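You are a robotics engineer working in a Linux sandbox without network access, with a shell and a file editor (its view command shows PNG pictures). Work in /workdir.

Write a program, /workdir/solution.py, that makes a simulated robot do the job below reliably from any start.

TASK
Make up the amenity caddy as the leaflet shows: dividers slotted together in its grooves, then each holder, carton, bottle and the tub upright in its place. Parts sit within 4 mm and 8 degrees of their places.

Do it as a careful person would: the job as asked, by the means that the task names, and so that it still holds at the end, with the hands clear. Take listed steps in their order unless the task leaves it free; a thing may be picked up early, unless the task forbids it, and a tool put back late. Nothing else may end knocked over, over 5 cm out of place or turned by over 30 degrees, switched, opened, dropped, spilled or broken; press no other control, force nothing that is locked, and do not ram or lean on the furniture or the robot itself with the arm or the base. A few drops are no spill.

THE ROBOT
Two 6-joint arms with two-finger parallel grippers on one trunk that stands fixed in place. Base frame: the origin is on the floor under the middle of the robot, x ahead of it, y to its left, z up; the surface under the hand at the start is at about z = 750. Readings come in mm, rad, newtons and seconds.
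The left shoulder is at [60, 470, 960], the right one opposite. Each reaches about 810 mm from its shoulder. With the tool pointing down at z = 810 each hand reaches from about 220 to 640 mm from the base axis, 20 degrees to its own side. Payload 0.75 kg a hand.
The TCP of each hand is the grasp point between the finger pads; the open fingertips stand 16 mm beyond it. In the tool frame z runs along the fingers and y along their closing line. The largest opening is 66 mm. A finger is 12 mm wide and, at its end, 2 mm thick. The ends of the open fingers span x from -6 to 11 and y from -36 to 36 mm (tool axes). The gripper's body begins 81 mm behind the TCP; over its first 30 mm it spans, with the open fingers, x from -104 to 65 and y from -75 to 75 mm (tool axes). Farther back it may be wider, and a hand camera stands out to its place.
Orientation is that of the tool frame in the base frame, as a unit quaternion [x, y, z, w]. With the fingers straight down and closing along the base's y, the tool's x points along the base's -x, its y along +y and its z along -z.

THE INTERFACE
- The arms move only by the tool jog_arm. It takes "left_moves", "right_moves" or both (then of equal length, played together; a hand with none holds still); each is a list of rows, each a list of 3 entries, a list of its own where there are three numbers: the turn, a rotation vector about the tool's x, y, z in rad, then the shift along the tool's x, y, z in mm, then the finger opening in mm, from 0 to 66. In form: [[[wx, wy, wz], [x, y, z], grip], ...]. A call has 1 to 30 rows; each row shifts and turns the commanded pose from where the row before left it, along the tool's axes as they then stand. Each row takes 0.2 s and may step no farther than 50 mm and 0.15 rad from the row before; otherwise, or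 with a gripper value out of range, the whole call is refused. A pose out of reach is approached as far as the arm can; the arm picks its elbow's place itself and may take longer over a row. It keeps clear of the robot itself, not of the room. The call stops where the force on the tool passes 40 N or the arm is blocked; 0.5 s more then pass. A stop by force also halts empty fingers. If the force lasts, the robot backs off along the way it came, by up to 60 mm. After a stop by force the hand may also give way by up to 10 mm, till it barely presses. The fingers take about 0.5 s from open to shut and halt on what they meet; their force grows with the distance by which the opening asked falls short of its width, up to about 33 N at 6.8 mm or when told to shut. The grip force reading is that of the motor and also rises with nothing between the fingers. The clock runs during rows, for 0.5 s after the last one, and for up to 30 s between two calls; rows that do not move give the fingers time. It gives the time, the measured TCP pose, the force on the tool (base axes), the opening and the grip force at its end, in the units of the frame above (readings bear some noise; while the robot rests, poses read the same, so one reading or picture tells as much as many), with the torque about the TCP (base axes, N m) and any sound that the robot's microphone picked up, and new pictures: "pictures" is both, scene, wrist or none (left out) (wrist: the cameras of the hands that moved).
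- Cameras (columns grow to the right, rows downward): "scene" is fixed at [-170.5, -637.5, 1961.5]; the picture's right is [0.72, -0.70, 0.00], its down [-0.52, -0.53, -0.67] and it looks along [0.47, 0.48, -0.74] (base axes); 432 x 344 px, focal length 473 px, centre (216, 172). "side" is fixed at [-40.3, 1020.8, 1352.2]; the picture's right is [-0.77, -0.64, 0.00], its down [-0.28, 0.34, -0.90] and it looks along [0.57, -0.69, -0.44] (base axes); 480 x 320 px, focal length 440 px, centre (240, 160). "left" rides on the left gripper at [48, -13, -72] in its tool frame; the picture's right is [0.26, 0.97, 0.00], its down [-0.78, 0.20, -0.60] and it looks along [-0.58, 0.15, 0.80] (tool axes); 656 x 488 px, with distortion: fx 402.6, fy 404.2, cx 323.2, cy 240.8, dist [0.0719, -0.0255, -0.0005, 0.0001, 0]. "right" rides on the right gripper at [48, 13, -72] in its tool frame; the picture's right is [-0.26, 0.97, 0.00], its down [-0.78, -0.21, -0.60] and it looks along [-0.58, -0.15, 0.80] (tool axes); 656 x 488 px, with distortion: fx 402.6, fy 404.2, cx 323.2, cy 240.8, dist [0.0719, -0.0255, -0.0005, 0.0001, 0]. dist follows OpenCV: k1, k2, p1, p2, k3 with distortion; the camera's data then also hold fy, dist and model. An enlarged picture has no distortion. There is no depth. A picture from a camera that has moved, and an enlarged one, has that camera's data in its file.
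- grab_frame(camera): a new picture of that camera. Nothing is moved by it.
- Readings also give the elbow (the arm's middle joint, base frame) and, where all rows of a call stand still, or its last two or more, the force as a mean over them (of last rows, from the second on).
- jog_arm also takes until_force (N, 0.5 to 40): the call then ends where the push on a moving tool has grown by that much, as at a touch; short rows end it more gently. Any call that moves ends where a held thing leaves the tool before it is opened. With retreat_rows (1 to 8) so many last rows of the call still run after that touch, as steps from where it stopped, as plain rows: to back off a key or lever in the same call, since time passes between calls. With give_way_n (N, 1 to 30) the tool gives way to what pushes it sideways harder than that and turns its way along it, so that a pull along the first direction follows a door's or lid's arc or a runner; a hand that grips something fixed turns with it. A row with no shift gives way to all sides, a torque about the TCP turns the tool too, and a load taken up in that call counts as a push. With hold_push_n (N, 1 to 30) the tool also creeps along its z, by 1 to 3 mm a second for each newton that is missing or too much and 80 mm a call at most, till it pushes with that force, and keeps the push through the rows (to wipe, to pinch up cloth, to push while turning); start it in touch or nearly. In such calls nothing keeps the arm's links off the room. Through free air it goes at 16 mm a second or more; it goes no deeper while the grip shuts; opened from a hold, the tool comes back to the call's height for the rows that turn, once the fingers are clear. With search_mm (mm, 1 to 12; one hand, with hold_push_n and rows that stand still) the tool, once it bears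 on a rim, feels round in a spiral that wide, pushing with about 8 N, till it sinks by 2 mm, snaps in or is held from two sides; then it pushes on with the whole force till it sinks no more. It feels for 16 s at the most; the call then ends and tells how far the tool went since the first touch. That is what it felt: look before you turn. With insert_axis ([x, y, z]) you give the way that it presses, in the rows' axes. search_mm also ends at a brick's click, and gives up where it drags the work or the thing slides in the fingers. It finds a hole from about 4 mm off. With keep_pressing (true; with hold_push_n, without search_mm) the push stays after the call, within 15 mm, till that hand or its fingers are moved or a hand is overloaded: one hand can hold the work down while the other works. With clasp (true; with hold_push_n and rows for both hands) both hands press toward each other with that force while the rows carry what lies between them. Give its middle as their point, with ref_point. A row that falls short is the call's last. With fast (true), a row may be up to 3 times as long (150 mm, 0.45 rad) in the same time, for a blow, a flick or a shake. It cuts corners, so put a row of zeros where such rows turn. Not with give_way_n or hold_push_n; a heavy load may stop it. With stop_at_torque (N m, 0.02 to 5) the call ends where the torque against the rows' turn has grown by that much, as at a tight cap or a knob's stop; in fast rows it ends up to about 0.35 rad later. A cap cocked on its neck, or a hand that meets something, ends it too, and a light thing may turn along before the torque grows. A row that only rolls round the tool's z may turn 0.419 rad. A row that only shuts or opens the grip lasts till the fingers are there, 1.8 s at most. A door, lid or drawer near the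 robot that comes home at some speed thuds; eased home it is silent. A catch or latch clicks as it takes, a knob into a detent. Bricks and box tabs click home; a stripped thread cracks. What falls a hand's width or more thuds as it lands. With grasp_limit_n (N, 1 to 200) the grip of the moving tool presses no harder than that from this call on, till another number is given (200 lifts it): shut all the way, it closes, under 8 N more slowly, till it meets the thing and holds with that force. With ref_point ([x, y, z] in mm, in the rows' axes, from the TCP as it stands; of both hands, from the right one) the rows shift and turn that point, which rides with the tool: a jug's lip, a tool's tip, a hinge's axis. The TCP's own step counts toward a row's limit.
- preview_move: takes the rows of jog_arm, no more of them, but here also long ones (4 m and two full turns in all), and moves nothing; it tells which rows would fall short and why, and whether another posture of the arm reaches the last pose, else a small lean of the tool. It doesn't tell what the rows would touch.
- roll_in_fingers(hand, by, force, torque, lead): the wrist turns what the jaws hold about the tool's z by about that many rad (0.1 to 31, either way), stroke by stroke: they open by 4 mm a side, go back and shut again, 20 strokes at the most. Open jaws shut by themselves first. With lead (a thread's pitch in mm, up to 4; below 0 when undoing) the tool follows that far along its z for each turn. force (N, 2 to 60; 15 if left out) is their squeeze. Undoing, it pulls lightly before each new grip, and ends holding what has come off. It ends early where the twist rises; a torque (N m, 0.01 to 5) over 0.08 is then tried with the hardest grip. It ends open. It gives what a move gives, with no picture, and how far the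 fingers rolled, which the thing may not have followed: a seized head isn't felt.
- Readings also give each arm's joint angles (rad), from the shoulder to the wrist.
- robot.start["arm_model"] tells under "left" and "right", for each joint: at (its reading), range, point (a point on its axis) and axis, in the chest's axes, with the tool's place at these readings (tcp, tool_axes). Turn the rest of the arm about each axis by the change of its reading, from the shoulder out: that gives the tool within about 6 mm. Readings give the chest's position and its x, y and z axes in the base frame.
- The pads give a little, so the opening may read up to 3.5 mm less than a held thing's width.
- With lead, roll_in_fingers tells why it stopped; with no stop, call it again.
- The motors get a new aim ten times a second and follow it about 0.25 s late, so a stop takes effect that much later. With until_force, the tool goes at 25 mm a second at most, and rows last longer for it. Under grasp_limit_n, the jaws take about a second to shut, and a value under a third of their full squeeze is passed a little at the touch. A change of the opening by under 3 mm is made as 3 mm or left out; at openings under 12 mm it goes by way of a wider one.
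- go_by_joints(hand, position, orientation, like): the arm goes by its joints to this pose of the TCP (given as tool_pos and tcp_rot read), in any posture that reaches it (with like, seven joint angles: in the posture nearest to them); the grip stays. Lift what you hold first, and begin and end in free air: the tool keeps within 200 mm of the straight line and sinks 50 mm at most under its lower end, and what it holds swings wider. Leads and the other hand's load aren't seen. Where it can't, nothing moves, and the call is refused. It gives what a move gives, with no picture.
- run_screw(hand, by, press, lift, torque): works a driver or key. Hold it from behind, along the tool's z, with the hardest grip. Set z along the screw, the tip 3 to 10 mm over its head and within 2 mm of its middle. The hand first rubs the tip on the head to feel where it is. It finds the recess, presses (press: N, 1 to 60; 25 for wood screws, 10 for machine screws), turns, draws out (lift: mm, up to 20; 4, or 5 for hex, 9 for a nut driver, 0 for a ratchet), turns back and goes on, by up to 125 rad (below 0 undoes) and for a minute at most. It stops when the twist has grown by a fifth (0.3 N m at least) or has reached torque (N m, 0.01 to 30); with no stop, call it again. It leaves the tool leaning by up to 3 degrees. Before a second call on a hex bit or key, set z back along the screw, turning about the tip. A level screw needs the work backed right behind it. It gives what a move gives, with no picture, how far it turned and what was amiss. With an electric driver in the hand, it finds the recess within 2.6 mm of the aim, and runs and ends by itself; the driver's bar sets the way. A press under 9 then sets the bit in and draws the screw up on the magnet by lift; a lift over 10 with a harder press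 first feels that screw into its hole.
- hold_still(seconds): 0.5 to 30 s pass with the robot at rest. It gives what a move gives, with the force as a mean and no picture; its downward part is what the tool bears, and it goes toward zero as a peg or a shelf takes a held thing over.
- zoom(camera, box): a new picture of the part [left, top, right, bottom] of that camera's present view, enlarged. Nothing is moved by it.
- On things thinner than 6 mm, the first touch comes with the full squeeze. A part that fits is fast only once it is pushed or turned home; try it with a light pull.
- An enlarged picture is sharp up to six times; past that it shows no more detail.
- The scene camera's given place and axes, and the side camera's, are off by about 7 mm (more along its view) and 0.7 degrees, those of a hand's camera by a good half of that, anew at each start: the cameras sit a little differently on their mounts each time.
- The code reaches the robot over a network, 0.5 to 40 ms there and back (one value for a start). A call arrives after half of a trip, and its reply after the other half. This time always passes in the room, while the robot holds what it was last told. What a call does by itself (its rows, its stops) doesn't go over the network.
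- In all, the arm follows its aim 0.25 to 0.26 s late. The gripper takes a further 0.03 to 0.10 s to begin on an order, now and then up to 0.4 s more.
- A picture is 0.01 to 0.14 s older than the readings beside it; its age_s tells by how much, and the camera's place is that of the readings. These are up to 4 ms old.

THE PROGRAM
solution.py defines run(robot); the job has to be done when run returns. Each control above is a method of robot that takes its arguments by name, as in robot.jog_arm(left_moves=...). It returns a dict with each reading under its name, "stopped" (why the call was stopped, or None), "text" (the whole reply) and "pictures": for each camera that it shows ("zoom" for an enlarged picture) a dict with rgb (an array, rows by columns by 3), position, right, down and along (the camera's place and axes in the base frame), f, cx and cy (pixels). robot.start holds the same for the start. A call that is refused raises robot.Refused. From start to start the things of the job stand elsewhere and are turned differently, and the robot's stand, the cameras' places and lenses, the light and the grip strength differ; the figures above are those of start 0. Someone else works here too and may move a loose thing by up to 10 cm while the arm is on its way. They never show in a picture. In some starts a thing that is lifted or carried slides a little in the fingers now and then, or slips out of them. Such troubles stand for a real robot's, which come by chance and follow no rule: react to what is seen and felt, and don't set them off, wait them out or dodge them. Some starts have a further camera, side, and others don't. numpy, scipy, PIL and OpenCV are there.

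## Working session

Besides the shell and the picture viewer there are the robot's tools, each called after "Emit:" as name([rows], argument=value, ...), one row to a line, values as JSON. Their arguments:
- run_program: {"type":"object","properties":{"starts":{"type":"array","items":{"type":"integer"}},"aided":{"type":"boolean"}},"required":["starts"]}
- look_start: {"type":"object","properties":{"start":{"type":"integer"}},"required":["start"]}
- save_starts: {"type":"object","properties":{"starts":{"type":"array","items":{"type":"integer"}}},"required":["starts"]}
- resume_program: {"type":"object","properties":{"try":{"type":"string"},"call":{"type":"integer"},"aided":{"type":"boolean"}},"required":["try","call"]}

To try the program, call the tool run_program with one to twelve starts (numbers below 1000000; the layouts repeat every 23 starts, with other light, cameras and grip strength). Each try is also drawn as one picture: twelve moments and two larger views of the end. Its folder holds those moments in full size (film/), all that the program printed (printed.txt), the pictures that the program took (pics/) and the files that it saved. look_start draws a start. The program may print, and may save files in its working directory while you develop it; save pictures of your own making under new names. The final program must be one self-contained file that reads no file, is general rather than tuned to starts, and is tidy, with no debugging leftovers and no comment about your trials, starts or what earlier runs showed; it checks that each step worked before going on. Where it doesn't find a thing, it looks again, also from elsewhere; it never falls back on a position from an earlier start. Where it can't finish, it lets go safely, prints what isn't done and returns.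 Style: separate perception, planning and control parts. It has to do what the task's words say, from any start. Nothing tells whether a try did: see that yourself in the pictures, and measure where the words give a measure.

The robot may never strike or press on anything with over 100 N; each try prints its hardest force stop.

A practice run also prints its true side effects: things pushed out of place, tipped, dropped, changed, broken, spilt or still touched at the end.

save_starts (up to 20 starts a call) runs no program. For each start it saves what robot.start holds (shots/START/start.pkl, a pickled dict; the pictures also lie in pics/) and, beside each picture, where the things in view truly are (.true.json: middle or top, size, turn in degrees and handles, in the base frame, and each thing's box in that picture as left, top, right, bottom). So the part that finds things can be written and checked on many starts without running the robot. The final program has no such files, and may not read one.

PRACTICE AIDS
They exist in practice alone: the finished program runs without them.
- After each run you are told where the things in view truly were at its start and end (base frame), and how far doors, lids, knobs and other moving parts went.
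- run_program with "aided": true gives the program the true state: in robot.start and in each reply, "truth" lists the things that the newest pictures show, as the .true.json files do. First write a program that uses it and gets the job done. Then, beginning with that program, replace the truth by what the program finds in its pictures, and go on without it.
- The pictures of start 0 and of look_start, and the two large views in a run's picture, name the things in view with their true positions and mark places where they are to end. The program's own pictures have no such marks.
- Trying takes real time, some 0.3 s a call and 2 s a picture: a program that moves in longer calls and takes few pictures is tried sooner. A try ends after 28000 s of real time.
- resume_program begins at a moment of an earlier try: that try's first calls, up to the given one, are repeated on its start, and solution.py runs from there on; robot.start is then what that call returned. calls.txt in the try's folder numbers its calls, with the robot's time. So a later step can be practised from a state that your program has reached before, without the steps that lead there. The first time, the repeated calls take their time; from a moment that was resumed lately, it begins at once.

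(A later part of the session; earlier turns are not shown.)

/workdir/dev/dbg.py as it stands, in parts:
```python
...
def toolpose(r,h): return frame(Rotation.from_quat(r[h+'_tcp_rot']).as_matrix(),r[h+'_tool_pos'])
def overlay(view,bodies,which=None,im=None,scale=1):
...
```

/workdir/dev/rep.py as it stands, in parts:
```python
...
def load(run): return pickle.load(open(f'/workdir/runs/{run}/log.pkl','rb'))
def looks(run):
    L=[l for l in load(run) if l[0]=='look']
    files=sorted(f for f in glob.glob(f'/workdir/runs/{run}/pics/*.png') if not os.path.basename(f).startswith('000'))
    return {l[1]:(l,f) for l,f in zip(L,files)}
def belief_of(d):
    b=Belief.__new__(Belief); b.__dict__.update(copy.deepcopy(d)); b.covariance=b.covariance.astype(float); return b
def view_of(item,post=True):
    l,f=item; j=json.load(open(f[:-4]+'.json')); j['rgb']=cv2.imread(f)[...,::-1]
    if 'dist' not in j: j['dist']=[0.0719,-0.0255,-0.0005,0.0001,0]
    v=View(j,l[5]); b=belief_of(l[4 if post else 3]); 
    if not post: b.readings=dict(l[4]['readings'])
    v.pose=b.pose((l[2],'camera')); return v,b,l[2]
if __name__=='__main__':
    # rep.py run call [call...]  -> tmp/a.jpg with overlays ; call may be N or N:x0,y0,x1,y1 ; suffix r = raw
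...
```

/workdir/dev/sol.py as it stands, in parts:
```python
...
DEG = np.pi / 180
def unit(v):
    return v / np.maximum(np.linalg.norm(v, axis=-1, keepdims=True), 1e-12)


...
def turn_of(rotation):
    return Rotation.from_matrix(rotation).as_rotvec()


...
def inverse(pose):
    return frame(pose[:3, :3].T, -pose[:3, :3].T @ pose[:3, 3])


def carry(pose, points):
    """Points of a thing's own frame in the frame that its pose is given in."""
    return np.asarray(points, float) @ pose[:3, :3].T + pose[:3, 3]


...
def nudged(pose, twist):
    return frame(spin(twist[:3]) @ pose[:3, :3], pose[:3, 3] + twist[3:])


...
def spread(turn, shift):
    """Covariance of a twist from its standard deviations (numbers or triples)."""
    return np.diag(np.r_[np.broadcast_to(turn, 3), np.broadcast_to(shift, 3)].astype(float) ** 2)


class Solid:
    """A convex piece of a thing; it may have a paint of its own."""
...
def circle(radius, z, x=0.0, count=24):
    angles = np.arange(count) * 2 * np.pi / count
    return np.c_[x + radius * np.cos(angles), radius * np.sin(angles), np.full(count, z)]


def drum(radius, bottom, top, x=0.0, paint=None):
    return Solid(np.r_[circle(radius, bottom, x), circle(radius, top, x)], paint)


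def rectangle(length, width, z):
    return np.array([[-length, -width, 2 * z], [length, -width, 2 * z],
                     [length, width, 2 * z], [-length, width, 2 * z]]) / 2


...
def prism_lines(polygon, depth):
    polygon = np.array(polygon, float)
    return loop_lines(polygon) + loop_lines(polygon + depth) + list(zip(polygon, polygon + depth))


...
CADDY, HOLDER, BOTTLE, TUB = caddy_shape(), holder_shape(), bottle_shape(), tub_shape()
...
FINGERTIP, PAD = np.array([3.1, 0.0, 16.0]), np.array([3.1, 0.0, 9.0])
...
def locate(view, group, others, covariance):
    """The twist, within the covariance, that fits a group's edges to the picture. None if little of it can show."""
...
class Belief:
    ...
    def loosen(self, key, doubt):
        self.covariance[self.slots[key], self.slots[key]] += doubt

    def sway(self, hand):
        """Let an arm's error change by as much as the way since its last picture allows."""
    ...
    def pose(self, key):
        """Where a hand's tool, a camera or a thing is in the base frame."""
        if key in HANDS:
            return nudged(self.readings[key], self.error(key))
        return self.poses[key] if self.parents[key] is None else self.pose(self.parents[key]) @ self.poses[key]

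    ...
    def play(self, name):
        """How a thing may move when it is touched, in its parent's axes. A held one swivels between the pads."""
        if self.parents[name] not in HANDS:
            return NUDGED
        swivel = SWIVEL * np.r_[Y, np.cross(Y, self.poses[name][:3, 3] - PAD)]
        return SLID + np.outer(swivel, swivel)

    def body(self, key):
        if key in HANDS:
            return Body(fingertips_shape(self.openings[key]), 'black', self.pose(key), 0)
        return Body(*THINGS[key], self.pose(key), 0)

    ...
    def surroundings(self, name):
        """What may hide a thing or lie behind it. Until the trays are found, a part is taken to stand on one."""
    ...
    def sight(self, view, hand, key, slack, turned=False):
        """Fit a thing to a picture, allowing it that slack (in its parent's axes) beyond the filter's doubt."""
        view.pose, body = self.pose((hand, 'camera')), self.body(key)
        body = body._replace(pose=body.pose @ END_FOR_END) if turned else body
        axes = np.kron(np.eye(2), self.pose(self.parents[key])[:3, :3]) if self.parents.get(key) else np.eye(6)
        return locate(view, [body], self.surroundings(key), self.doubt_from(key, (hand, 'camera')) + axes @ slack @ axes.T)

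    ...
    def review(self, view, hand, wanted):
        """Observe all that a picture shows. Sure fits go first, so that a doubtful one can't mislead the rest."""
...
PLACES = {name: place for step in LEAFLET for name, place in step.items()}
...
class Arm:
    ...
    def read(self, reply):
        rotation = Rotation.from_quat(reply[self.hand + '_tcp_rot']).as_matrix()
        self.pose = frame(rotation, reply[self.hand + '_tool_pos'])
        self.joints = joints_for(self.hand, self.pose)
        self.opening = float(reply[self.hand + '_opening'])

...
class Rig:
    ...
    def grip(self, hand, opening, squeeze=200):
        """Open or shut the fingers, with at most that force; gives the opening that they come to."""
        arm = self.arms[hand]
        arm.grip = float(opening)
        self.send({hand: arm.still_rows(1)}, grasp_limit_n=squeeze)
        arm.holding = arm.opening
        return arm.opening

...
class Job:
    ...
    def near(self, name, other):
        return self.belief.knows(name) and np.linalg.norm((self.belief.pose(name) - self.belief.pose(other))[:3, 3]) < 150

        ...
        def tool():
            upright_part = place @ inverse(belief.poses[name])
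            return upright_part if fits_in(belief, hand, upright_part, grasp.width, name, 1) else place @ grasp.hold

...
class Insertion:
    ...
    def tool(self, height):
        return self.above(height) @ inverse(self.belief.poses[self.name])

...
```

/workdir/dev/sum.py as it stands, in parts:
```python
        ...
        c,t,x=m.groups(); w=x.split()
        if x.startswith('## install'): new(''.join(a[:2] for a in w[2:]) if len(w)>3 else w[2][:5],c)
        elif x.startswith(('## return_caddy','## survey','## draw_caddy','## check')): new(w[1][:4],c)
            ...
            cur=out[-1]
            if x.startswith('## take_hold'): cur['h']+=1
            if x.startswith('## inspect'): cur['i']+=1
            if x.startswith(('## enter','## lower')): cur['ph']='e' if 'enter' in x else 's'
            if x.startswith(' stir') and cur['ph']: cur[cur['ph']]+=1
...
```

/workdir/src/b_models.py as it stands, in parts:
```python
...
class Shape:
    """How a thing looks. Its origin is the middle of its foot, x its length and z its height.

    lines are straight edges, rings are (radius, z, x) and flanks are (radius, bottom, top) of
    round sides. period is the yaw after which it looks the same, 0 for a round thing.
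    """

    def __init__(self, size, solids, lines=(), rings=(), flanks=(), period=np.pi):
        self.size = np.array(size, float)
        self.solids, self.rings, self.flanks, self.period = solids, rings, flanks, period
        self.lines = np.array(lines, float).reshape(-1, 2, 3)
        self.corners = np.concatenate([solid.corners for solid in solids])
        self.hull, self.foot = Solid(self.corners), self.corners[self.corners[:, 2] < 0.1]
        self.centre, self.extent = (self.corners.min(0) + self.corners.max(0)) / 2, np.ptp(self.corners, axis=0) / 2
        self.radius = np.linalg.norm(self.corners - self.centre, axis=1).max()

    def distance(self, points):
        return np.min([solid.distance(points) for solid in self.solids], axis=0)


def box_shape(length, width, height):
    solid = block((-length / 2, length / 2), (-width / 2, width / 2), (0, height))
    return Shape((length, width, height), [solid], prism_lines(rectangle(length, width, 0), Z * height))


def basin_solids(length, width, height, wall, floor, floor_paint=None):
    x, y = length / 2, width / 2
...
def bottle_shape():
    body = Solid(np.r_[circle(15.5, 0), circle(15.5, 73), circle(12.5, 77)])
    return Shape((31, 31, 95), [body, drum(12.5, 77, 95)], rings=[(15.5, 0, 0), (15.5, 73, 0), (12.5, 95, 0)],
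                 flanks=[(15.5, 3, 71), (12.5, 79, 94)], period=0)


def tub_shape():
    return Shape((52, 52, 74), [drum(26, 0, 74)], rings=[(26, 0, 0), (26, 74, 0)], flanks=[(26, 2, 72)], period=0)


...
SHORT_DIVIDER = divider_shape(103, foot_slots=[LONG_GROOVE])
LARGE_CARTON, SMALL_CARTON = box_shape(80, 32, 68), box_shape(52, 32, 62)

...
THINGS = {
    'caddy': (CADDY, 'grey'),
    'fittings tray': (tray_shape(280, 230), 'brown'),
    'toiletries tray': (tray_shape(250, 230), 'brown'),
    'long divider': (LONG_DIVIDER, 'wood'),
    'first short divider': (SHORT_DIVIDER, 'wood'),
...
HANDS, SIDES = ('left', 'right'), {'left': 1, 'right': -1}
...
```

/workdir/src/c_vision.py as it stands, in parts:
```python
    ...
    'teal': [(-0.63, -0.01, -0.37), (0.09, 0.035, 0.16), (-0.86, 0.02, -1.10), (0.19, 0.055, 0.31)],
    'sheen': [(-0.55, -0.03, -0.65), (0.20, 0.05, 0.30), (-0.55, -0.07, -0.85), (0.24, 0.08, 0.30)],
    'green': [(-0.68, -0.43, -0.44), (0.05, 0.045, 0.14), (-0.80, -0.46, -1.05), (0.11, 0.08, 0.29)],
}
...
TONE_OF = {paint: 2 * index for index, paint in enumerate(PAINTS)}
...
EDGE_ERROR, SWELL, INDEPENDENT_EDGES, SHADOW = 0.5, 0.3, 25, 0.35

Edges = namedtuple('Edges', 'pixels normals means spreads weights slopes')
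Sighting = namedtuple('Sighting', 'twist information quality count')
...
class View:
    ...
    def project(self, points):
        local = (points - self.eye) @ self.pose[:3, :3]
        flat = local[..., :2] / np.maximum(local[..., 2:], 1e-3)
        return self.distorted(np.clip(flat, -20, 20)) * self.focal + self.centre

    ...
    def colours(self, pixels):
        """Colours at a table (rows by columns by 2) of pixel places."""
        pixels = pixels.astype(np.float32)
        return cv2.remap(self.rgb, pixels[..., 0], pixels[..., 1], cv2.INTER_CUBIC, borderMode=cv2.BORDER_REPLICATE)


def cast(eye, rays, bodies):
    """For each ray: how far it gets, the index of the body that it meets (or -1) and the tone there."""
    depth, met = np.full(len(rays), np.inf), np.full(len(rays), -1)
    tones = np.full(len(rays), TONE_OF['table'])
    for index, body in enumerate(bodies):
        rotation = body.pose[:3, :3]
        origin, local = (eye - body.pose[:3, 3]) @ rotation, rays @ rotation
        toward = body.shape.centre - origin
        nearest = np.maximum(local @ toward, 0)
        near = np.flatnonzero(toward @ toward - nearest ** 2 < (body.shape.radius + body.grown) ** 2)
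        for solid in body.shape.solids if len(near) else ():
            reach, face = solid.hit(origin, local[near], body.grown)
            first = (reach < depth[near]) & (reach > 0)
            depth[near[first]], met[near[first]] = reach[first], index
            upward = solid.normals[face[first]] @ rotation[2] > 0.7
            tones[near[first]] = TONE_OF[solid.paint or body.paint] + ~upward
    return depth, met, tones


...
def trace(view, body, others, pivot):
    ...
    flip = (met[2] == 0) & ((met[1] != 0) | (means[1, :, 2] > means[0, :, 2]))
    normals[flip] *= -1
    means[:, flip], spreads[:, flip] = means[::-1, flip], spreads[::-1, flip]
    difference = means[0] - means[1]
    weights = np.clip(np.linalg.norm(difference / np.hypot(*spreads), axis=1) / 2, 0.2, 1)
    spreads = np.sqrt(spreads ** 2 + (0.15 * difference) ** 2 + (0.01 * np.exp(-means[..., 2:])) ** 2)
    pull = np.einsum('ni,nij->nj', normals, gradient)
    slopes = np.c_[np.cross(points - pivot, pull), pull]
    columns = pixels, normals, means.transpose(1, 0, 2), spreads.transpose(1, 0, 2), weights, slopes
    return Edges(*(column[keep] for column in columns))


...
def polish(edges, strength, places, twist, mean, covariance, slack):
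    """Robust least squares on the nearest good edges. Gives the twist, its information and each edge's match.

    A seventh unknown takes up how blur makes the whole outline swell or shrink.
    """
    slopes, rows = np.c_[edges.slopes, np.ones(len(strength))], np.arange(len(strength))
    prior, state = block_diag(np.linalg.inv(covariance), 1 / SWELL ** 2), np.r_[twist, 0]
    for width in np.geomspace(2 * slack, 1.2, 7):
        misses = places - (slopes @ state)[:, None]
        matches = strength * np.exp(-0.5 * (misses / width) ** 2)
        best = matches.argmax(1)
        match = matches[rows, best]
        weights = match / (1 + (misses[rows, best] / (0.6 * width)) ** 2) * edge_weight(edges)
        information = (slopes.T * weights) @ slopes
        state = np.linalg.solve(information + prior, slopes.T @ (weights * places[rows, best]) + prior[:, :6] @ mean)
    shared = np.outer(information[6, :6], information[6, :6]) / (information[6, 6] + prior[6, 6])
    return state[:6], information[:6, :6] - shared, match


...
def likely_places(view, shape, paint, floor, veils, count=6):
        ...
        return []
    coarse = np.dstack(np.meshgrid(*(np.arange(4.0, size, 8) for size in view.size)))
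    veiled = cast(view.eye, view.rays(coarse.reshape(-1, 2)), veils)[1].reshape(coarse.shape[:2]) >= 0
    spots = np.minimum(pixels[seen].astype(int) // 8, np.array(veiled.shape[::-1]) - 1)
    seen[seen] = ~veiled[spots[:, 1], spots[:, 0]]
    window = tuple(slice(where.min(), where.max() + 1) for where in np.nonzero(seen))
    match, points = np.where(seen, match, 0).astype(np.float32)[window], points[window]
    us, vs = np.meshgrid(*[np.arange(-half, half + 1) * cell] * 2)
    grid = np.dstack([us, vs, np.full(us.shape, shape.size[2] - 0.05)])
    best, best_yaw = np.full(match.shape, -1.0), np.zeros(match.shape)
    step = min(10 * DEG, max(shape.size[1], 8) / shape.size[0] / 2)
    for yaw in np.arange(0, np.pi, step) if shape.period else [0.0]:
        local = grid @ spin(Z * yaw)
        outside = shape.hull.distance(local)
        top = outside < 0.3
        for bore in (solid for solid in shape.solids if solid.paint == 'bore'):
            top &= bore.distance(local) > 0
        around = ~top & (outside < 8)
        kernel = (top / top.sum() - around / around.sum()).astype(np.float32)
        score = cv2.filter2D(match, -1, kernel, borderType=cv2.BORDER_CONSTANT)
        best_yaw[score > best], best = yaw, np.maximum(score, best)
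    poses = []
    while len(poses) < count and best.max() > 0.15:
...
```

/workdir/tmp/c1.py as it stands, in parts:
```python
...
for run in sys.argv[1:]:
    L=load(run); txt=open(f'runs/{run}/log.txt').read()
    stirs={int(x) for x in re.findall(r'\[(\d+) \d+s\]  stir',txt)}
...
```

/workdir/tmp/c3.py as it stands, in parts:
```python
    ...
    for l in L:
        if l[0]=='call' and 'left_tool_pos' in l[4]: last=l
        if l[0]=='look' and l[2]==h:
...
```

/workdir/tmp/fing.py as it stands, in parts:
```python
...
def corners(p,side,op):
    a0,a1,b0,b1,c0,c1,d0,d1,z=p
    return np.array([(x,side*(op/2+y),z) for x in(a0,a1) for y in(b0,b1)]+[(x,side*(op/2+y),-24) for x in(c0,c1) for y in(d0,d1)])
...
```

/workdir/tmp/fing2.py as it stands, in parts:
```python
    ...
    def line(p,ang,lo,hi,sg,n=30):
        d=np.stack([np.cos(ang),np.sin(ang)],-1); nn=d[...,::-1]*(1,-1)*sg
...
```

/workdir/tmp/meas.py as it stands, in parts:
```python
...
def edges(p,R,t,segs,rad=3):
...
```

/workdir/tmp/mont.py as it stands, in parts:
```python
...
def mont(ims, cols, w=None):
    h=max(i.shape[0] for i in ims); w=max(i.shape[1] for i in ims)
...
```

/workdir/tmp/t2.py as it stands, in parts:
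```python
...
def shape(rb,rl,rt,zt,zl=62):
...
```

```bash
cd /workdir; python3 - <<'E'
def sub(f,a,b):
    s=open(f).read(); assert s.count(a)==1,(f,a,s.count(a)); open(f,'w').write(s.replace(a,b))
m,v='src/b_models.py','src/c_vision.py'
sub(m,'''    round sides. period is the yaw after which it looks the same, 0 for a round thing.
    """

    def __init__(self, size, solids, lines=(), rings=(), flanks=(), period=np.pi):
        self.size = np.array(size, float)
''','''    round sides. period is the yaw after which it looks the same, 0 for a round thing. give is
    how far its sides may be dented in a grip.
    """

    def __init__(self, size, solids, lines=(), rings=(), flanks=(), period=np.pi, give=0.0):
        self.size, self.give = np.array(size, float), give
''')
sub(m,'''def box_shape(length, width, height):''','''def box_shape(length, width, height, give=0.0):''')
sub(m,"prism_lines(rectangle(length, width, 0), Z * height))\n\n\ndef basin","prism_lines(rectangle(length, width, 0), Z * height), give=give)\n\n\ndef basin")
sub(m,"box_shape(80, 32, 68), box_shape(52, 32, 62)","box_shape(80, 32, 68, give=0.3), box_shape(52, 32, 62, give=0.3)")
sub(m,"(12.5, 79, 94)], period=0)","(12.5, 79, 94)], period=0, give=0.3)")
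sub(m,'''    return Shape((52, 52, 74), [drum(26, 0, 74)], rings=[(26, 0, 0), (26, 74, 0)], flanks=[(26, 2, 72)], period=0)''',
'''    body = Solid(np.r_[circle(26, 0), circle(26, 72.5), circle(25.6, 73.7)], 'sheen')
    return Shape((52, 52, 74), [body], rings=[(26, 0, 0), (25.6, 73.7, 0)], flanks=[(26, 2, 72)], period=0, give=0.6)''')
sub(v,"'pixels normals means spreads weights slopes')","'pixels normals means spreads weights slopes swells')")
sub(v,"    columns = pixels, normals, means.transpose(1, 0, 2), spreads.transpose(1, 0, 2), weights, slopes\n",
"    swells = np.hypot(SWELL, body.shape.give * np.linalg.norm(pull, axis=1))\n    columns = pixels, normals, means.transpose(1, 0, 2), spreads.transpose(1, 0, 2), weights, slopes, swells\n")
sub(v,"np.c_[edges.slopes, np.ones(len(strength))]","np.c_[edges.slopes, edges.swells]")
sub(v,"block_diag(np.linalg.inv(covariance), 1 / SWELL ** 2)","block_diag(np.linalg.inv(covariance), 1)")
sub(v,"A seventh unknown takes up how blur makes the whole outline swell or shrink.","A seventh unknown takes up how blur or a dent makes the whole outline swell or shrink.")
sub(v,"        outside = shape.hull.distance(local)\n","        outside = shape.hull.distance(local)\n")
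sub(v,"np.full(us.shape, shape.size[2] - 0.05)])","np.full(us.shape, shape.corners[:, 2].max() - 0.05)])")
E
./build.sh; cat > tmp/r1.py <<'E'
# replay the filter through the insertions of a run with the present code: r1.py RUN_startS [names]
import sys; sys.path.insert(0,'dev')
from rep import *
import re
def relv(b,name):
    par,seat=PLACES[name]; p=inverse(b.pose(par)@seat)@b.pose(name); h=carry(p,THINGS[name][0].foot)[:,2]
    return np.r_[p[:2,3],h.mean()]
def replay(run,only=None):
    L=load(run); LL=looks(run); txt=open(f'runs/{run}/log.txt').read().split('\n')
    segs=[]; name=None
    for l in txt:
        m=re.match(r'\[(\d+) \d+s\] (.*)',l)
        if not m: continue
        c,x=int(m[1]),m[2]
        if x.startswith('## install'): name=x[11:]
        if x.startswith('## take_hold') and name: start=c
        if x.startswith(' grip') and ' 0 ->' in x and name: segs.append([name,c,None,None])
        if x.startswith('## enter') and segs[-1][3] is None: segs[-1][3]=c
        if x.startswith(('## release','#FAILED lower','#FAILED enter')) and segs[-1][2] is None: segs[-1][2]=c
    for name,a,z,ent in segs:
        if z is None or only and not any(o in name for o in only): continue
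        b=None; out=[]; qs=[]
        for l in L:
            if l[0]=='call' and 'left_tool_pos' in l[4]: last=l[4]
            if l[0]=='look' and a<l[1]<=z:
                v,pre,h=view_of(LL[l[1]],post=False)
                if b is None: b=pre
                for x in HANDS: b.readings[x]=toolpose(last,x)
                b.openings=dict(pre.openings); wanted=list(dict.fromkeys(['caddy',PLACES[name][0],name]))
                if h!=b.parents[name] and l[1]>ent:
                    for n in wanted: b.loosen(n,b.play(n)/(1 if n==name else 30))
                b.sway(h); before=relv(b,name); seen=b.review(v,h,wanted); qs.append({True:'+',False:'!',None:'?'}[seen[name]])
                if h==b.parents[name]: out.append((relv(b,name),relv(belief_of(l[4]),name),relv(b,name)-before))
        yield name,out,''.join(qs)
if __name__=='__main__':
    np.set_printoptions(precision=1)
    for run in [a for a in sys.argv[1:] if '_' in a]:
        for name,out,qs in replay(run,[a for a in sys.argv[1:] if '_' not in a]):
            print(run[4:],name[:7],qs[:10],'new',out[1][0],out[2][0],out[-1][0],'old',out[1][1],out[2][1],out[-1][1])
E
export OMP_NUM_THREADS=1; (python3 tmp/r1.py 015_start10{2,3,4,5} tub long > tmp/o1.txt & python3 tmp/r1.py 015_start10{6,7,8,9} tub long > tmp/o2.txt; wait); cat tmp/o1.txt tmp/o2.txt | sed -E 's/ +/ /g; s/\[ /[/g' | sort -k2,2 -s
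```

```text
start102 long di +++++++?++ new [-1.6 0.8 35.5] [0.4 0.1 29.5] [0.1 -0.2 1.2] old [-1.7 0.6 35.7] [0.3 -0.1 29.9] [1.6 -0.5 2.3]
start103 long di ++++++++ new [0. -1.9 40.2] [-0.4 -0.7 29.7] [0.1 -0.6 0.4] old [-0.1 -2.1 39.6] [-0.9 -0.8 29.3] [0.3 -0.6 -0.1]
start104 long di ++++++++++ new [-9. 2.4 38.9] [1.8 1.2 29.6] [0.6 0. 0.2] old [3.2 1.9 40.8] [2.4 1.2 29.6] [0.6 0.1 0.3]
start105 long di ++++++++++ new [-1.5 -1.3 42.2] [-0.2 -0.9 27.4] [0.7 -0.3 0.3] old [-1.7 -1.6 42.8] [-0.3 -1.1 28.1] [0.4 -0.5 1.8]
start106 long di +++++++? new [-0.6 0.7 36.4] [-0.5 -0. 28. ] [0. -0.4 0.3] old [-1.3 0.6 36.9] [-1.4 -0.1 28.7] [-0.6 -0.4 0.9]
start107 long di ++++++++++ new [1. 2.2 38.8] [-1.4 0.9 27.7] [0.8 -0.1 -0.1] old [3.3 2.2 39.6] [-0.6 0.9 27.6] [0.4 -0. 0.6]
start108 long di ++++++++++ new [0.2 0.2 42.7] [2.5 1. 31.8] [2. -0.2 31.1] old [0.1 0.1 42.3] [3. 1. 30.8] [2. -0.2 30.1]
start108 long di +++++++? new [-1.6 -2.8 42.3] [0.1 -0.9 31. ] [-0.3 -0. 1.4] old [-1.2 -2.9 41.5] [0.5 -0.9 28.9] [1.2 0. -1.1]
start109 long di +?+?+?+?++ new [1.4 3.3 39.1] [1.5 1. 29.7] [6.9 0.9 20.7] old [1.4 4.6 38.8] [1.1 2.2 29.7] [7.2 1.3 19.1]
start109 long di ++++++++ new [0.9 4.9 42.2] [0.6 -0. 29.5] [0.9 -0. -0.5] old [1. 5.2 41.7] [1. 0.3 28.7] [1.1 0.2 -1.1]
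start102 tub +++++?++ new [-0.4 2.3 41.1] [0.5 0.3 30. ] [-3.7 3.3 0.4] old [-0.3 0.6 39.8] [-0.3 -0.6 29.1] [-1.7 0.5 -0.6]
start103 tub +++++++? new [-3.7 0.7 41.5] [-1.8 2.7 32. ] [-1.4 1.8 1.3] old [-2.8 -0.6 39.4] [-0.7 1.5 30.9] [-1. 0.9 -0.1]
start104 tub +++++?+? new [-0.5 -0. 35.7] [0.7 0.3 28.4] [2.4 0. -0.3] old [1.6 -0.9 36.3] [2.1 -0.3 27.9] [3.4 -0.2 -0.9]
start105 tub +++++++? new [-5.3 3. 38.8] [-3.2 0.2 31.4] [-1.7 -1.2 2.3] old [-1.5 3.8 37.5] [1.1 0.7 29.2] [2.1 -0.5 -0.5]
start106 tub ++++++++ new [1.9 2.9 37.4] [2.1 -0.3 29.7] [2.2 -0.5 -0.2] old [0.9 3.8 38.7] [0. 1.6 30.4] [-1.1 2.5 1.2]
start107 tub ++++++++++ new [-3.4 -1.4 40.9] [-5.4 -0.8 32.8] [-9. 2. 33.3] old [1.9 -1.5 40.7] [0.3 -1.4 30.6] [-1.2 0.9 30.2]
start107 tub +++++?+? new [-0.7 -2.2 38.8] [-2.5 -0.6 31.8] [-4.5 1.5 -0.7] old [3.8 -2.5 37.5] [2.6 -1.5 29.6] [2.4 -0.4 -3.4]
start109 tub ++++++++++ new [-7.6 0.5 39. ] [-6.7 2.6 33.1] [-7.7 3.3 33. ] old [0.2 -1.7 36.6] [0.1 0.5 30.6] [-0.9 1.2 30.4]
start109 tub +++++++++? new [-6.3 -0.1 37.3] [-4.4 2. 32.7] [-2.9 0.8 -0.2] old [-0.2 -2.1 35.2] [0.6 0.6 30.7] [1.4 -0.1 -2.5]
```

```bash
cd /workdir; cat > tmp/t3.py <<'E'
import sys; sys.path.insert(0,'dev')
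from rep import *
ims=[]
for s,c in (('102',225),('107',257),('109',296),('105',243)):
    v,b,h=view_of(looks('015_start'+s)[c]); f=b.sight(v,h,'tub',b.play('tub')*4); body=b.body('tub'); body=body._replace(pose=nudged(body.pose,f.twist))
    v.rgb=255*(np.clip(v.rgb,0,255)/255)**0.7
    ims.append(overlay(v,[body]+b.surroundings('tub'),which=[0])); print(s,f.quality,inverse(b.pose(h))[:3,:3]@f.twist[:3]/DEG,inverse(b.pose(h))[:3,:3]@f.twist[3:], (inverse(b.pose(h))@body.pose)[:3,3], b.openings[h])
cv2.imwrite('tmp/a.jpg',mont(ims,2),[1,88])
E
python3 tmp/t3.py
```

```text
102 0.7833015765575163 [ 0.2  -0.62  0.02] [-0.54 -2.72 -2.99] [ 3.09 -0.1  64.35] 50.5
107 0.6071074632444278 [-1.23  0.83  0.02] [-5.44  2.25  1.32] [-1.64 -0.32 65.57] 50.5
109 0.7337854744437966 [-0.85 -0.47  0.13] [-8.67  1.56  0.51] [ 6.13 -0.69 64.17] 51.0
105 0.8007985673915248 [-0.17 -1.93 -0.02] [-4.34  2.38  0.5 ] [ 0.12 -0.24 65.55] 51.0
```

View /workdir/tmp/a.jpg

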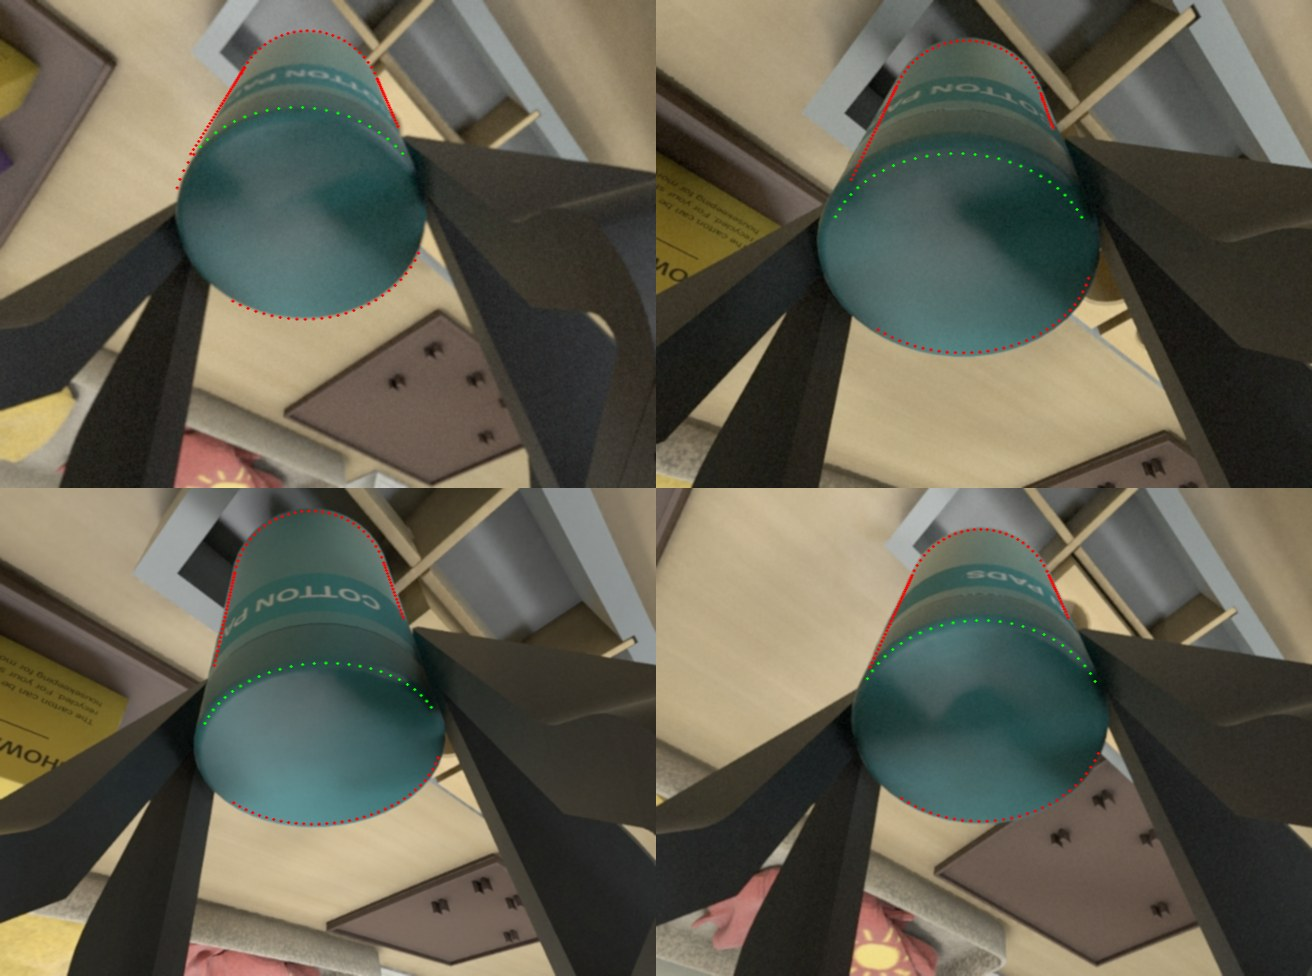

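```bash
cd /workdir; cat > tmp/t4.py <<'E'
import sys; sys.path.insert(0,'dev')
from rep import *
import sol
cases={'102':(225,228),'103':(235,238),'104':(275,278),'105':(243,246),'106':(246,249),'107':(254,257),'109':(293,296)}
D=[]
for s,cs in cases.items():
    LL=looks('015_start'+s); D+=[(s,c,*view_of(LL[c])) for c in cs]
ep=sol.edge_points
def edge_points(shape,eye,step):
    if not hasattr(shape,'A'): return ep(shape,eye,step)
    p,t=ep(shape.base,np.linalg.solve(shape.A,eye),step); return p@shape.A.T,unit(t@shape.A.T)
sol.edge_points=edge_points
def squashed(base,axis,sx,sy,sz):
    axis=unit(axis*(1,1,0)); o=np.cross(Z,axis); A=sy*np.outer(axis,axis)+sx*np.outer(o,o)+sz*np.outer(Z,Z)
    s=Shape(base.size,[Solid(q.corners@A.T,q.paint) for q in base.solids],period=0,give=0.0); s.A,s.base=A,base; return s
for par in eval(sys.argv[1]):
    R=[]
    for s,c,v,b,h in D:
        sol.THINGS['tub']=(squashed(TUB,b.poses['tub'][1,:3],*par),'teal')
        f=b.sight(v,h,'tub',b.play('tub')*4); tool=b.pose(h)[:3,:3].T
        R.append([f.quality,*(tool@f.twist[:3]/DEG),*(tool@f.twist[3:])])
    print(par,np.mean(R,axis=0).round(2),np.std(R,axis=0).round(1))
E
export OMP_NUM_THREADS=1; python3 tmp/t4.py "[(1,1,1),(1,.98,1),(1.02,.98,1),(1.04,.98,1),(1.01,.98,1.01)]" & python3 tmp/t4.py "[(1,.96,1),(1.02,.96,1),(1.04,.96,1),(1.02,.98,1.02),(1.02,1,1)]"; wait
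```

```text
(1, 1, 1) [ 0.73  0.05 -2.15  0.03 -3.52  0.83 -1.01] [0.1 0.8 3.3 0.1 3.3 1.8 1.4]
(1, 0.98, 1) [ 0.69 -0.08 -1.35  0.39 -2.2   1.12 -1.53] [0.1 0.8 0.9 0.4 2.5 1.8 1.2]
(1.02, 0.98, 1) [ 0.66 -0.17 -1.59  0.66 -2.94  1.26 -0.83] [0.1 0.8 2.5 0.4 3.  1.7 1.2]
(1.04, 0.98, 1) [ 0.61 -0.11 -0.18  1.03 -2.04  1.23 -0.36] [0.1 0.8 1.8 1.  2.6 1.9 1.4]
(1.01, 0.98, 1.01) [ 0.67 -0.05 -1.91  0.75 -2.95  1.22 -0.47] [0.1 0.7 2.8 0.4 3.4 1.8 1.2]
(1, 0.96, 1) [ 0.65 -0.08 -1.6   0.82 -2.14  1.49 -2.17] [0.1 0.8 3.8 0.6 4.  1.7 1.1]
(1.02, 0.96, 1) [ 0.6   0.21 -0.78  1.12 -1.54  1.36 -1.81] [0.1 0.7 4.1 1.  4.1 1.7 1.4]
(1.04, 0.96, 1) [ 0.56  0.6  -0.22  1.23 -1.45  0.84 -1.18] [0.1 0.9 4.2 1.5 4.6 1.4 1.7]
(1.02, 0.98, 1.02) [ 0.65 -0.06 -1.67  0.89 -2.89  1.24  0.46] [0.1 0.8 3.5 0.5 3.7 1.8 1.2]
(1.02, 1, 1) [ 0.71 -0.09 -1.91  0.42 -3.81  0.94 -0.26] [0.1 0.9 3.1 0.3 3.5 1.8 1.2]
```

```bash
cd /workdir; cat > tmp/t5.py <<'E'
import sys; sys.path.insert(0,'dev')
from rep import *
import sol
cases={'102':(225,228),'103':(235,238),'104':(275,278),'105':(243,246),'106':(246,249),'107':(254,257),'109':(293,296)}
ims=[]
for s,cs in cases.items():
  LL=looks('015_start'+s)
  for c in cs[1:]:
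    v,b,h=view_of(LL[c]); f=b.sight(v,h,'tub',b.play('tub')*4); body=b.body('tub'); body=body._replace(pose=nudged(body.pose,f.twist))
    for k in range(3):
        f=locate(v,[body],b.surroundings('tub'),spread(1.5*DEG,2)); body=body._replace(pose=nudged(body.pose,f.twist))
    hp=inverse(b.pose(h))@body.pose; old=b.poses['tub']
    print(s,f'{f.quality:.2f}','foot',hp[:3,3],'top',carry(hp,[0,0,74]),'old',old[:3,3],carry(old,[0,0,74]))
    v.rgb=255*(np.clip(v.rgb,0,255)/255)**0.7; ims.append(overlay(v,[body]+b.surroundings('tub'),which=[0]))
cv2.imwrite('tmp/a.jpg',mont([ims[0],ims[5]],2),[1,88])
E
python3 tmp/t5.py
```

```text
102 0.70 foot [-6.7  -1.84 62.72] top [ 8.96  1.98 -9.51] old [ 3.72  1.26 66.91] [ 3.48  1.2  -7.09]
103 0.69 foot [11.49 -0.31 65.1 ] top [-0.19  0.1  -7.97] old [13.46  0.5  66.46] [ 0.65  1.49 -6.42]
104 0.58 foot [ 0.35 -0.44 64.57] top [ 0.67 -0.01 -9.43] old [ 2.93 -0.66 63.37] [  1.22  -0.81 -10.61]
105 0.67 foot [ 0.54 -0.03 65.21] top [ 0.72 -0.22 -8.79] old [ 4.08 -2.66 65.34] [ 2.71 -2.95 -8.65]
106 0.72 foot [14.42 -0.16 64.41] top [ 1.64  0.24 -8.48] old [12.67 -0.63 64.1 ] [-1.86 -2.52 -8.43]
107 0.61 foot [-1.04  0.06 64.54] top [-3.03 -0.91 -9.43] old [ 3.8  -2.57 64.25] [ 2.74 -1.68 -9.73]
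109 0.73 foot [ 6.23 -0.61 63.93] top [-5.32 -0.06 -9.16] old [14.8  -2.26 63.66] [ 2.57 -0.55 -9.3 ]
```

View /workdir/tmp/a.jpg

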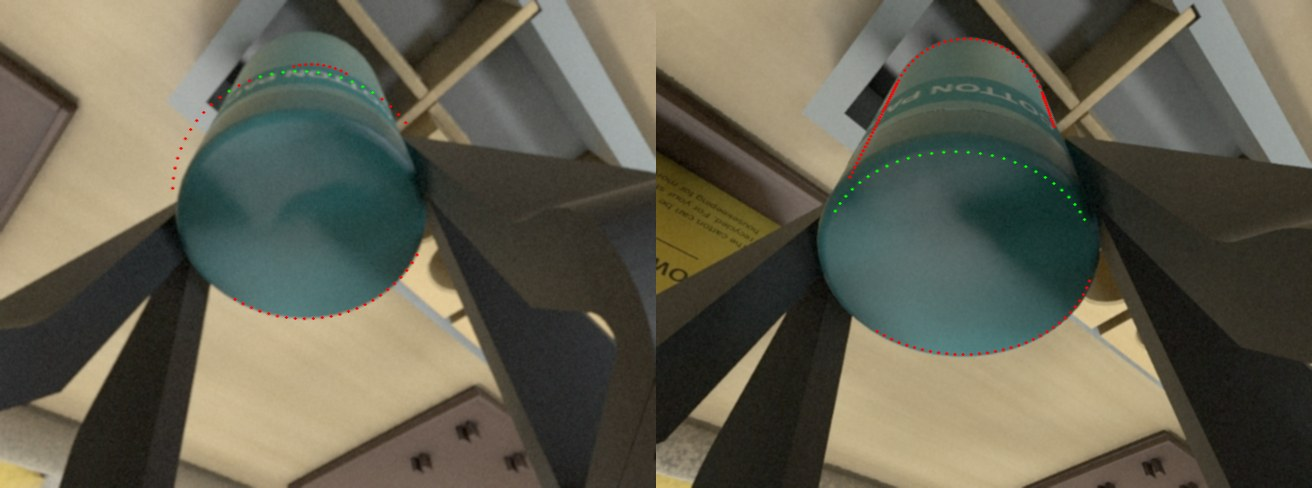

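```bash
cd /workdir; cat > tmp/t6.py <<'E'
import sys; sys.path.insert(0,'dev')
from rep import *
ims=[]
def unwrap(v,pose,R,H):
    e=carry(inverse(pose),v.eye); a0=np.arctan2(e[1],e[0]); a,z=np.meshgrid(a0+np.linspace(-1.3,1.3,130),np.linspace(H+4,-4,4*(H+8)+1))
    P=np.dstack([R*np.cos(a),R*np.sin(a),z]); im=v.colours(v.project(carry(pose,P))); im=(255*(np.clip(im,0,255)/255)**.6).astype('u1')[...,::-1].copy()
    for zz in range(0,H+1,10): cv2.line(im,(0,4*(H+4-zz)),(8,4*(H+4-zz)),(0,0,255)); cv2.putText(im,str(zz),(9,4*(H+4-zz)+4),0,.35,(0,0,255))
    return im
for s,c in (('102',214),('103',223),('105',231),('106',234),('109',282),('102',227),('103',237),('106',248)):
    v,b,h=view_of(looks('015_start'+s)[c]); ims.append(unwrap(v,b.pose('tub'),26,74))
for s,c in (('103',238),('106',249)):
    v,b,h=view_of(looks('015_start'+s)[c]); f=b.sight(v,h,'tub',b.play('tub')); ims.append(unwrap(v,nudged(b.pose('tub'),f.twist),26,74))
cv2.imwrite('tmp/a.jpg',np.hstack(ims),[1,88])
E
python3 tmp/t6.py
```

```text
(no output)
```

View /workdir/tmp/a.jpg

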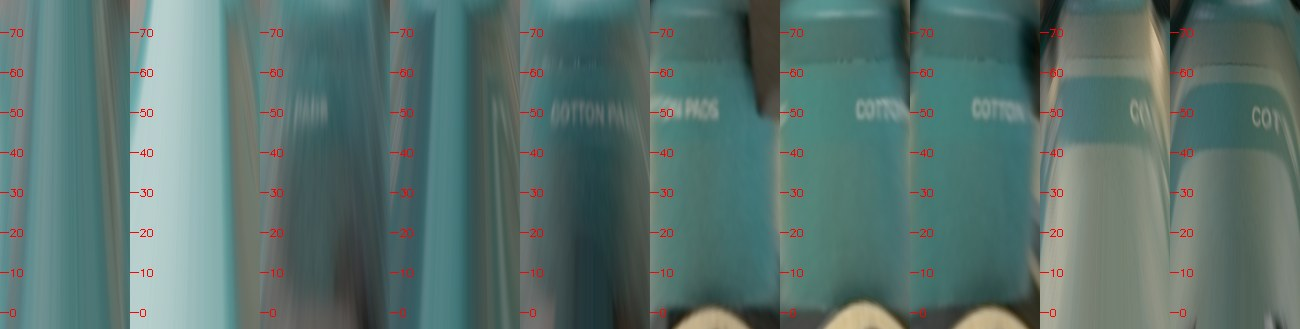

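```bash
cd /workdir; cat > tmp/h1.py <<'E'
# hold at grasp versus hold after the second watch (logged beliefs)
import sys; sys.path.insert(0,'dev')
from rep import *
for run in sys.argv[1:]:
    L=[l for l in load(run) if l[0]=='look']; cur=None; out=[]
    for l in L:
        pre,post=l[3],l[4]; held=[(n,p) for n,p in pre['parents'].items() if p in HANDS and isinstance(n,str) and n in pre['poses']]
        if not held: cur=None; continue
        n,h=held[0]
        if cur is None: cur=[pre['poses'][n],0]
        cur[1]+=1
        if cur[1]==4:
            m=post['poses'][n]@inverse(cur[0]); d=carry(m,PAD)-PAD; r=turn_of(m[:3,:3])/DEG
            out.append(f"{n.replace(' ','')[:2]}{n.split()[-1][0]}:{d[0]:.0f},{d[2]:.0f},{r[1]:.0f}")
    print(run[9:],' '.join(out))
E
python3 tmp/h1.py 015_start10{2,3,4,5,6,7,8,9} 014_start{2,4,8,19} | sed 's/-0/0/g'
```

```text
102 lod:0,3,0 fid:0,0,0 sed:0,0,0 fih:0,0,0 seh:2,-2,0 tut:1,1,0 sos:0,-1,0 shc:-2,-2,0 dek:-1,-1,0 shs:0,1,0 coc:0,-1,0 shg:0,0,1 lol:-1,0,0
103 lod:-1,1,1 fid:-2,2,0 sed:-1,2,-2 fih:1,0,0 seh:-1,0,1 tut:1,1,0 sos:-1,-2,1 shc:-1,-1,0 dek:1,-1,0 shs:0,0,-1 coc:0,-1,-2 shg:1,0,-1 lol:0,-2,0
104 lod:1,-1,0 fid:1,0,-1 sed:2,-3,-1 fih:0,0,0 seh:-1,0,0 tut:0,-1,1 sos:-2,-2,1 shc:-2,0,-1 dek:-2,1,-1 shs:-1,0,0 coc:-1,-2,-1 shg:0,0,0 lol:0,1,0
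105 lod:-1,0,0 fid:-3,-3,0 sed:0,-2,0 fih:-1,0,0 seh:-1,0,1 tut:0,-2,1 sos:-1,-1,0 shc:1,-1,-1 dek:0,1,-1 shs:1,-1,0 coc:0,0,1 shg:-3,-2,0 lol:0,-1,-1
106 lod:0,4,1 fid:-2,-1,0 sed:-1,0,0 fih:-1,0,0 seh:-1,0,1 tut:-1,0,1 sos:-1,0,0 shc:-1,1,-1 dek:0,-1,0 shs:1,-1,0 coc:0,-3,-2 shg:2,1,-2 lol:-2,-2,0
107 lod:0,-1,-3 fid:1,-2,0 sed:2,-2,1 fih:-1,1,0 seh:1,0,1 tut:2,1,1 tut:1,-1,1 sos:-2,-2,0 shc:-3,-1,-1 dek:-2,0,0 shs:0,0,0 coc:1,-1,-1 shg:0,0,0 lol:-1,-1,0
108 lod:2,-1,0 lod:0,2,1 fid:50,0,0 fid:-5,1,-4
109 lod:-2,2,2 lod:1,-4,-3 fid:1,-1,0 sed:-1,3,1 fih:-1,0,0 seh:1,0,0 tut:5,-1,0 tut:5,1,0 sos:-1,-2,0 shc:-2,-1,0 dek:2,9,3 shs:1,0,0 coc:-1,-2,-2 shg:4,3,-1 lol:-2,-2,0
2 lod:1,-1,1 fid:0,0,-1 sed:0,-3,0 fih:0,0,0 seh:0,-1,-1 tut:1,0,1 sos:0,-2,1 shc:-3,-1,-1 dek:-1,1,0
4 lod:1,-2,-2 fid:1,-2,-1 sed:-7,2,-2 fih:1,0,0 seh:-1,0,1 tut:0,0,0 sos:-1,-3,0 shc:1,-2,0 dek:1,-2,0 shs:1,0,0 coc:4,0,0 shg:-1,-1,0 lol:0,-2,0
8 lod:0,-1,0 fid:1,2,-3 sed:4,-4,0 fih:1,0,0 seh:1,0,1
19 lod:-11,1,0 fid:1,0,0 sed:0,1,-3
```

```bash
cd /workdir; python3 - <<'E'
def sub(f,a,b):
    s=open(f).read(); assert s.count(a)==1,(f,a,s.count(a)); open(f,'w').write(s.replace(a,b))
m,v='src/b_models.py','src/c_vision.py'
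sub(m,'''    body = Solid(np.r_[circle(26, 0), circle(26, 72.5), circle(25.6, 73.7)], 'sheen')
    return Shape((52, 52, 74), [body], rings=[(26, 0, 0), (25.6, 73.7, 0)], flanks=[(26, 2, 72)], period=0, give=0.6)''',
'''    body = Solid(np.r_[circle(25.4, 0), circle(25.9, 1.5), circle(25.9, 72.5), circle(25.5, 73.6)], 'gloss')
    return Shape((52, 52, 74), [body, drum(25.95, 42, 58.5)], flanks=[(25.95, 2, 72)], period=0, give=0.6,
                 rings=[(25.6, 0.5, 0), (25.95, 42, 0), (25.95, 58.5, 0), (25.5, 73.6, 0)])''')
sub(v,"    'sheen': [(-0.55, -0.03, -0.65), (0.20, 0.05, 0.30), (-0.55, -0.07, -0.85), (0.24, 0.08, 0.30)],\n",
"    'gloss': [(-0.55, -0.03, -0.65), (0.20, 0.05, 0.30), (-0.75, 0.00, -1.00), (0.22, 0.06, 0.31)],\n"
"    'sheen': [(-0.25, -0.14, -0.80), (0.15, 0.08, 0.33), (-0.25, -0.14, -0.80), (0.15, 0.08, 0.33)],\n")
sub(v,'''            upward = solid.normals[face[first]] @ rotation[2] > 0.7
            tones[near[first]] = TONE_OF[solid.paint or body.paint] + ~upward
''','''            normals = solid.normals[face[first]]
            grazing = (solid.paint == 'gloss') & ((normals * local[near[first]]).sum(1) > -0.28)
            tones[near[first]] = (np.where(grazing, TONE_OF['sheen'], TONE_OF[solid.paint or body.paint])
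                                  + (normals @ rotation[2] < 0.7))
''')
E
./build.sh; export OMP_NUM_THREADS=1; (python3 tmp/r1.py 015_start10{2,3,4,5} tub  > tmp/o1.txt & python3 tmp/r1.py 015_start10{6,7,8,9} tub > tmp/o2.txt; wait); cat tmp/o1.txt tmp/o2.txt | sed -E 's/ +/ /g; s/\[ /[/g'; python3 tmp/t5.py
```

```text
start102 tub +++++++? new [-0. 2.1 41.4] [0.1 0.5 29.7] [-0.8 1.4 0.4] old [-0.3 0.6 39.8] [-0.3 -0.6 29.1] [-1.7 0.5 -0.6]
start103 tub +++++++? new [-3. 0.4 41.7] [-1. 2.3 32.3] [-1.5 1.9 1.4] old [-2.8 -0.6 39.4] [-0.7 1.5 30.9] [-1. 0.9 -0.1]
start104 tub +++++++? new [-0.2 -0.3 36. ] [-0.2 0.4 28.1] [2.2 -0.2 -0.4] old [1.6 -0.9 36.3] [2.1 -0.3 27.9] [3.4 -0.2 -0.9]
start105 tub +++++++? new [-4.9 2.8 39.2] [-3. 0. 31.5] [-1.7 -1.2 2.6] old [-1.5 3.8 37.5] [1.1 0.7 29.2] [2.1 -0.5 -0.5]
start106 tub ++++++++ new [2.1 2.4 38.2] [1.9 -0.4 29.8] [3.9 -1.3 0.4] old [0.9 3.8 38.7] [0. 1.6 30.4] [-1.1 2.5 1.2]
start107 tub ++++++++++ new [-2.6 -1.7 42.7] [-5.3 -0.8 33. ] [-8.7 2.1 33.2] old [1.9 -1.5 40.7] [0.3 -1.4 30.6] [-1.2 0.9 30.2]
start107 tub +++++++? new [-0.2 -2.7 39.5] [-2.6 -0.8 31.8] [-1.9 -0.2 -0.4] old [3.8 -2.5 37.5] [2.6 -1.5 29.6] [2.4 -0.4 -3.4]
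start109 tub ++++++++++ new [-6.6 0.1 39.6] [-6.3 2.3 33.4] [-7.3 3.2 33. ] old [0.2 -1.7 36.6] [0.1 0.5 30.6] [-0.9 1.2 30.4]
start109 tub +++++++++? new [-5.4 -0.6 38.2] [-4.2 1.8 32.8] [-2.9 1.7 0.1] old [-0.2 -2.1 35.2] [0.6 0.6 30.7] [1.4 -0.1 -2.5]
102 0.65 foot [ 3.09 -0.15 65.13] top [ 3.36  0.13 -8.86] old [ 3.72  1.26 66.91] [ 3.48  1.2  -7.09]
103 0.71 foot [12.26 -0.23 64.35] top [-0.3   0.06 -8.58] old [13.46  0.5  66.46] [ 0.65  1.49 -6.42]
104 0.65 foot [-0.23  0.25 63.41] top [  1.76   0.04 -10.57] old [ 2.93 -0.66 63.37] [  1.22  -0.81 -10.61]
105 0.72 foot [ 1.52  0.09 63.81] top [  1.52   0.05 -10.19] old [ 4.08 -2.66 65.34] [ 2.71 -2.95 -8.65]
106 0.75 foot [14.48 -0.05 64.13] top [ 1.72  0.15 -8.76] old [12.67 -0.63 64.1 ] [-1.86 -2.52 -8.43]
107 0.66 foot [-0.09  0.02 62.3 ] top [ -0.05   0.01 -11.7 ] old [ 3.8  -2.57 64.25] [ 2.74 -1.68 -9.73]
109 0.73 foot [ 7.54 -0.25 61.98] top [ -4.02   0.23 -11.11] old [14.8  -2.26 63.66] [ 2.57 -0.55 -9.3 ]
```

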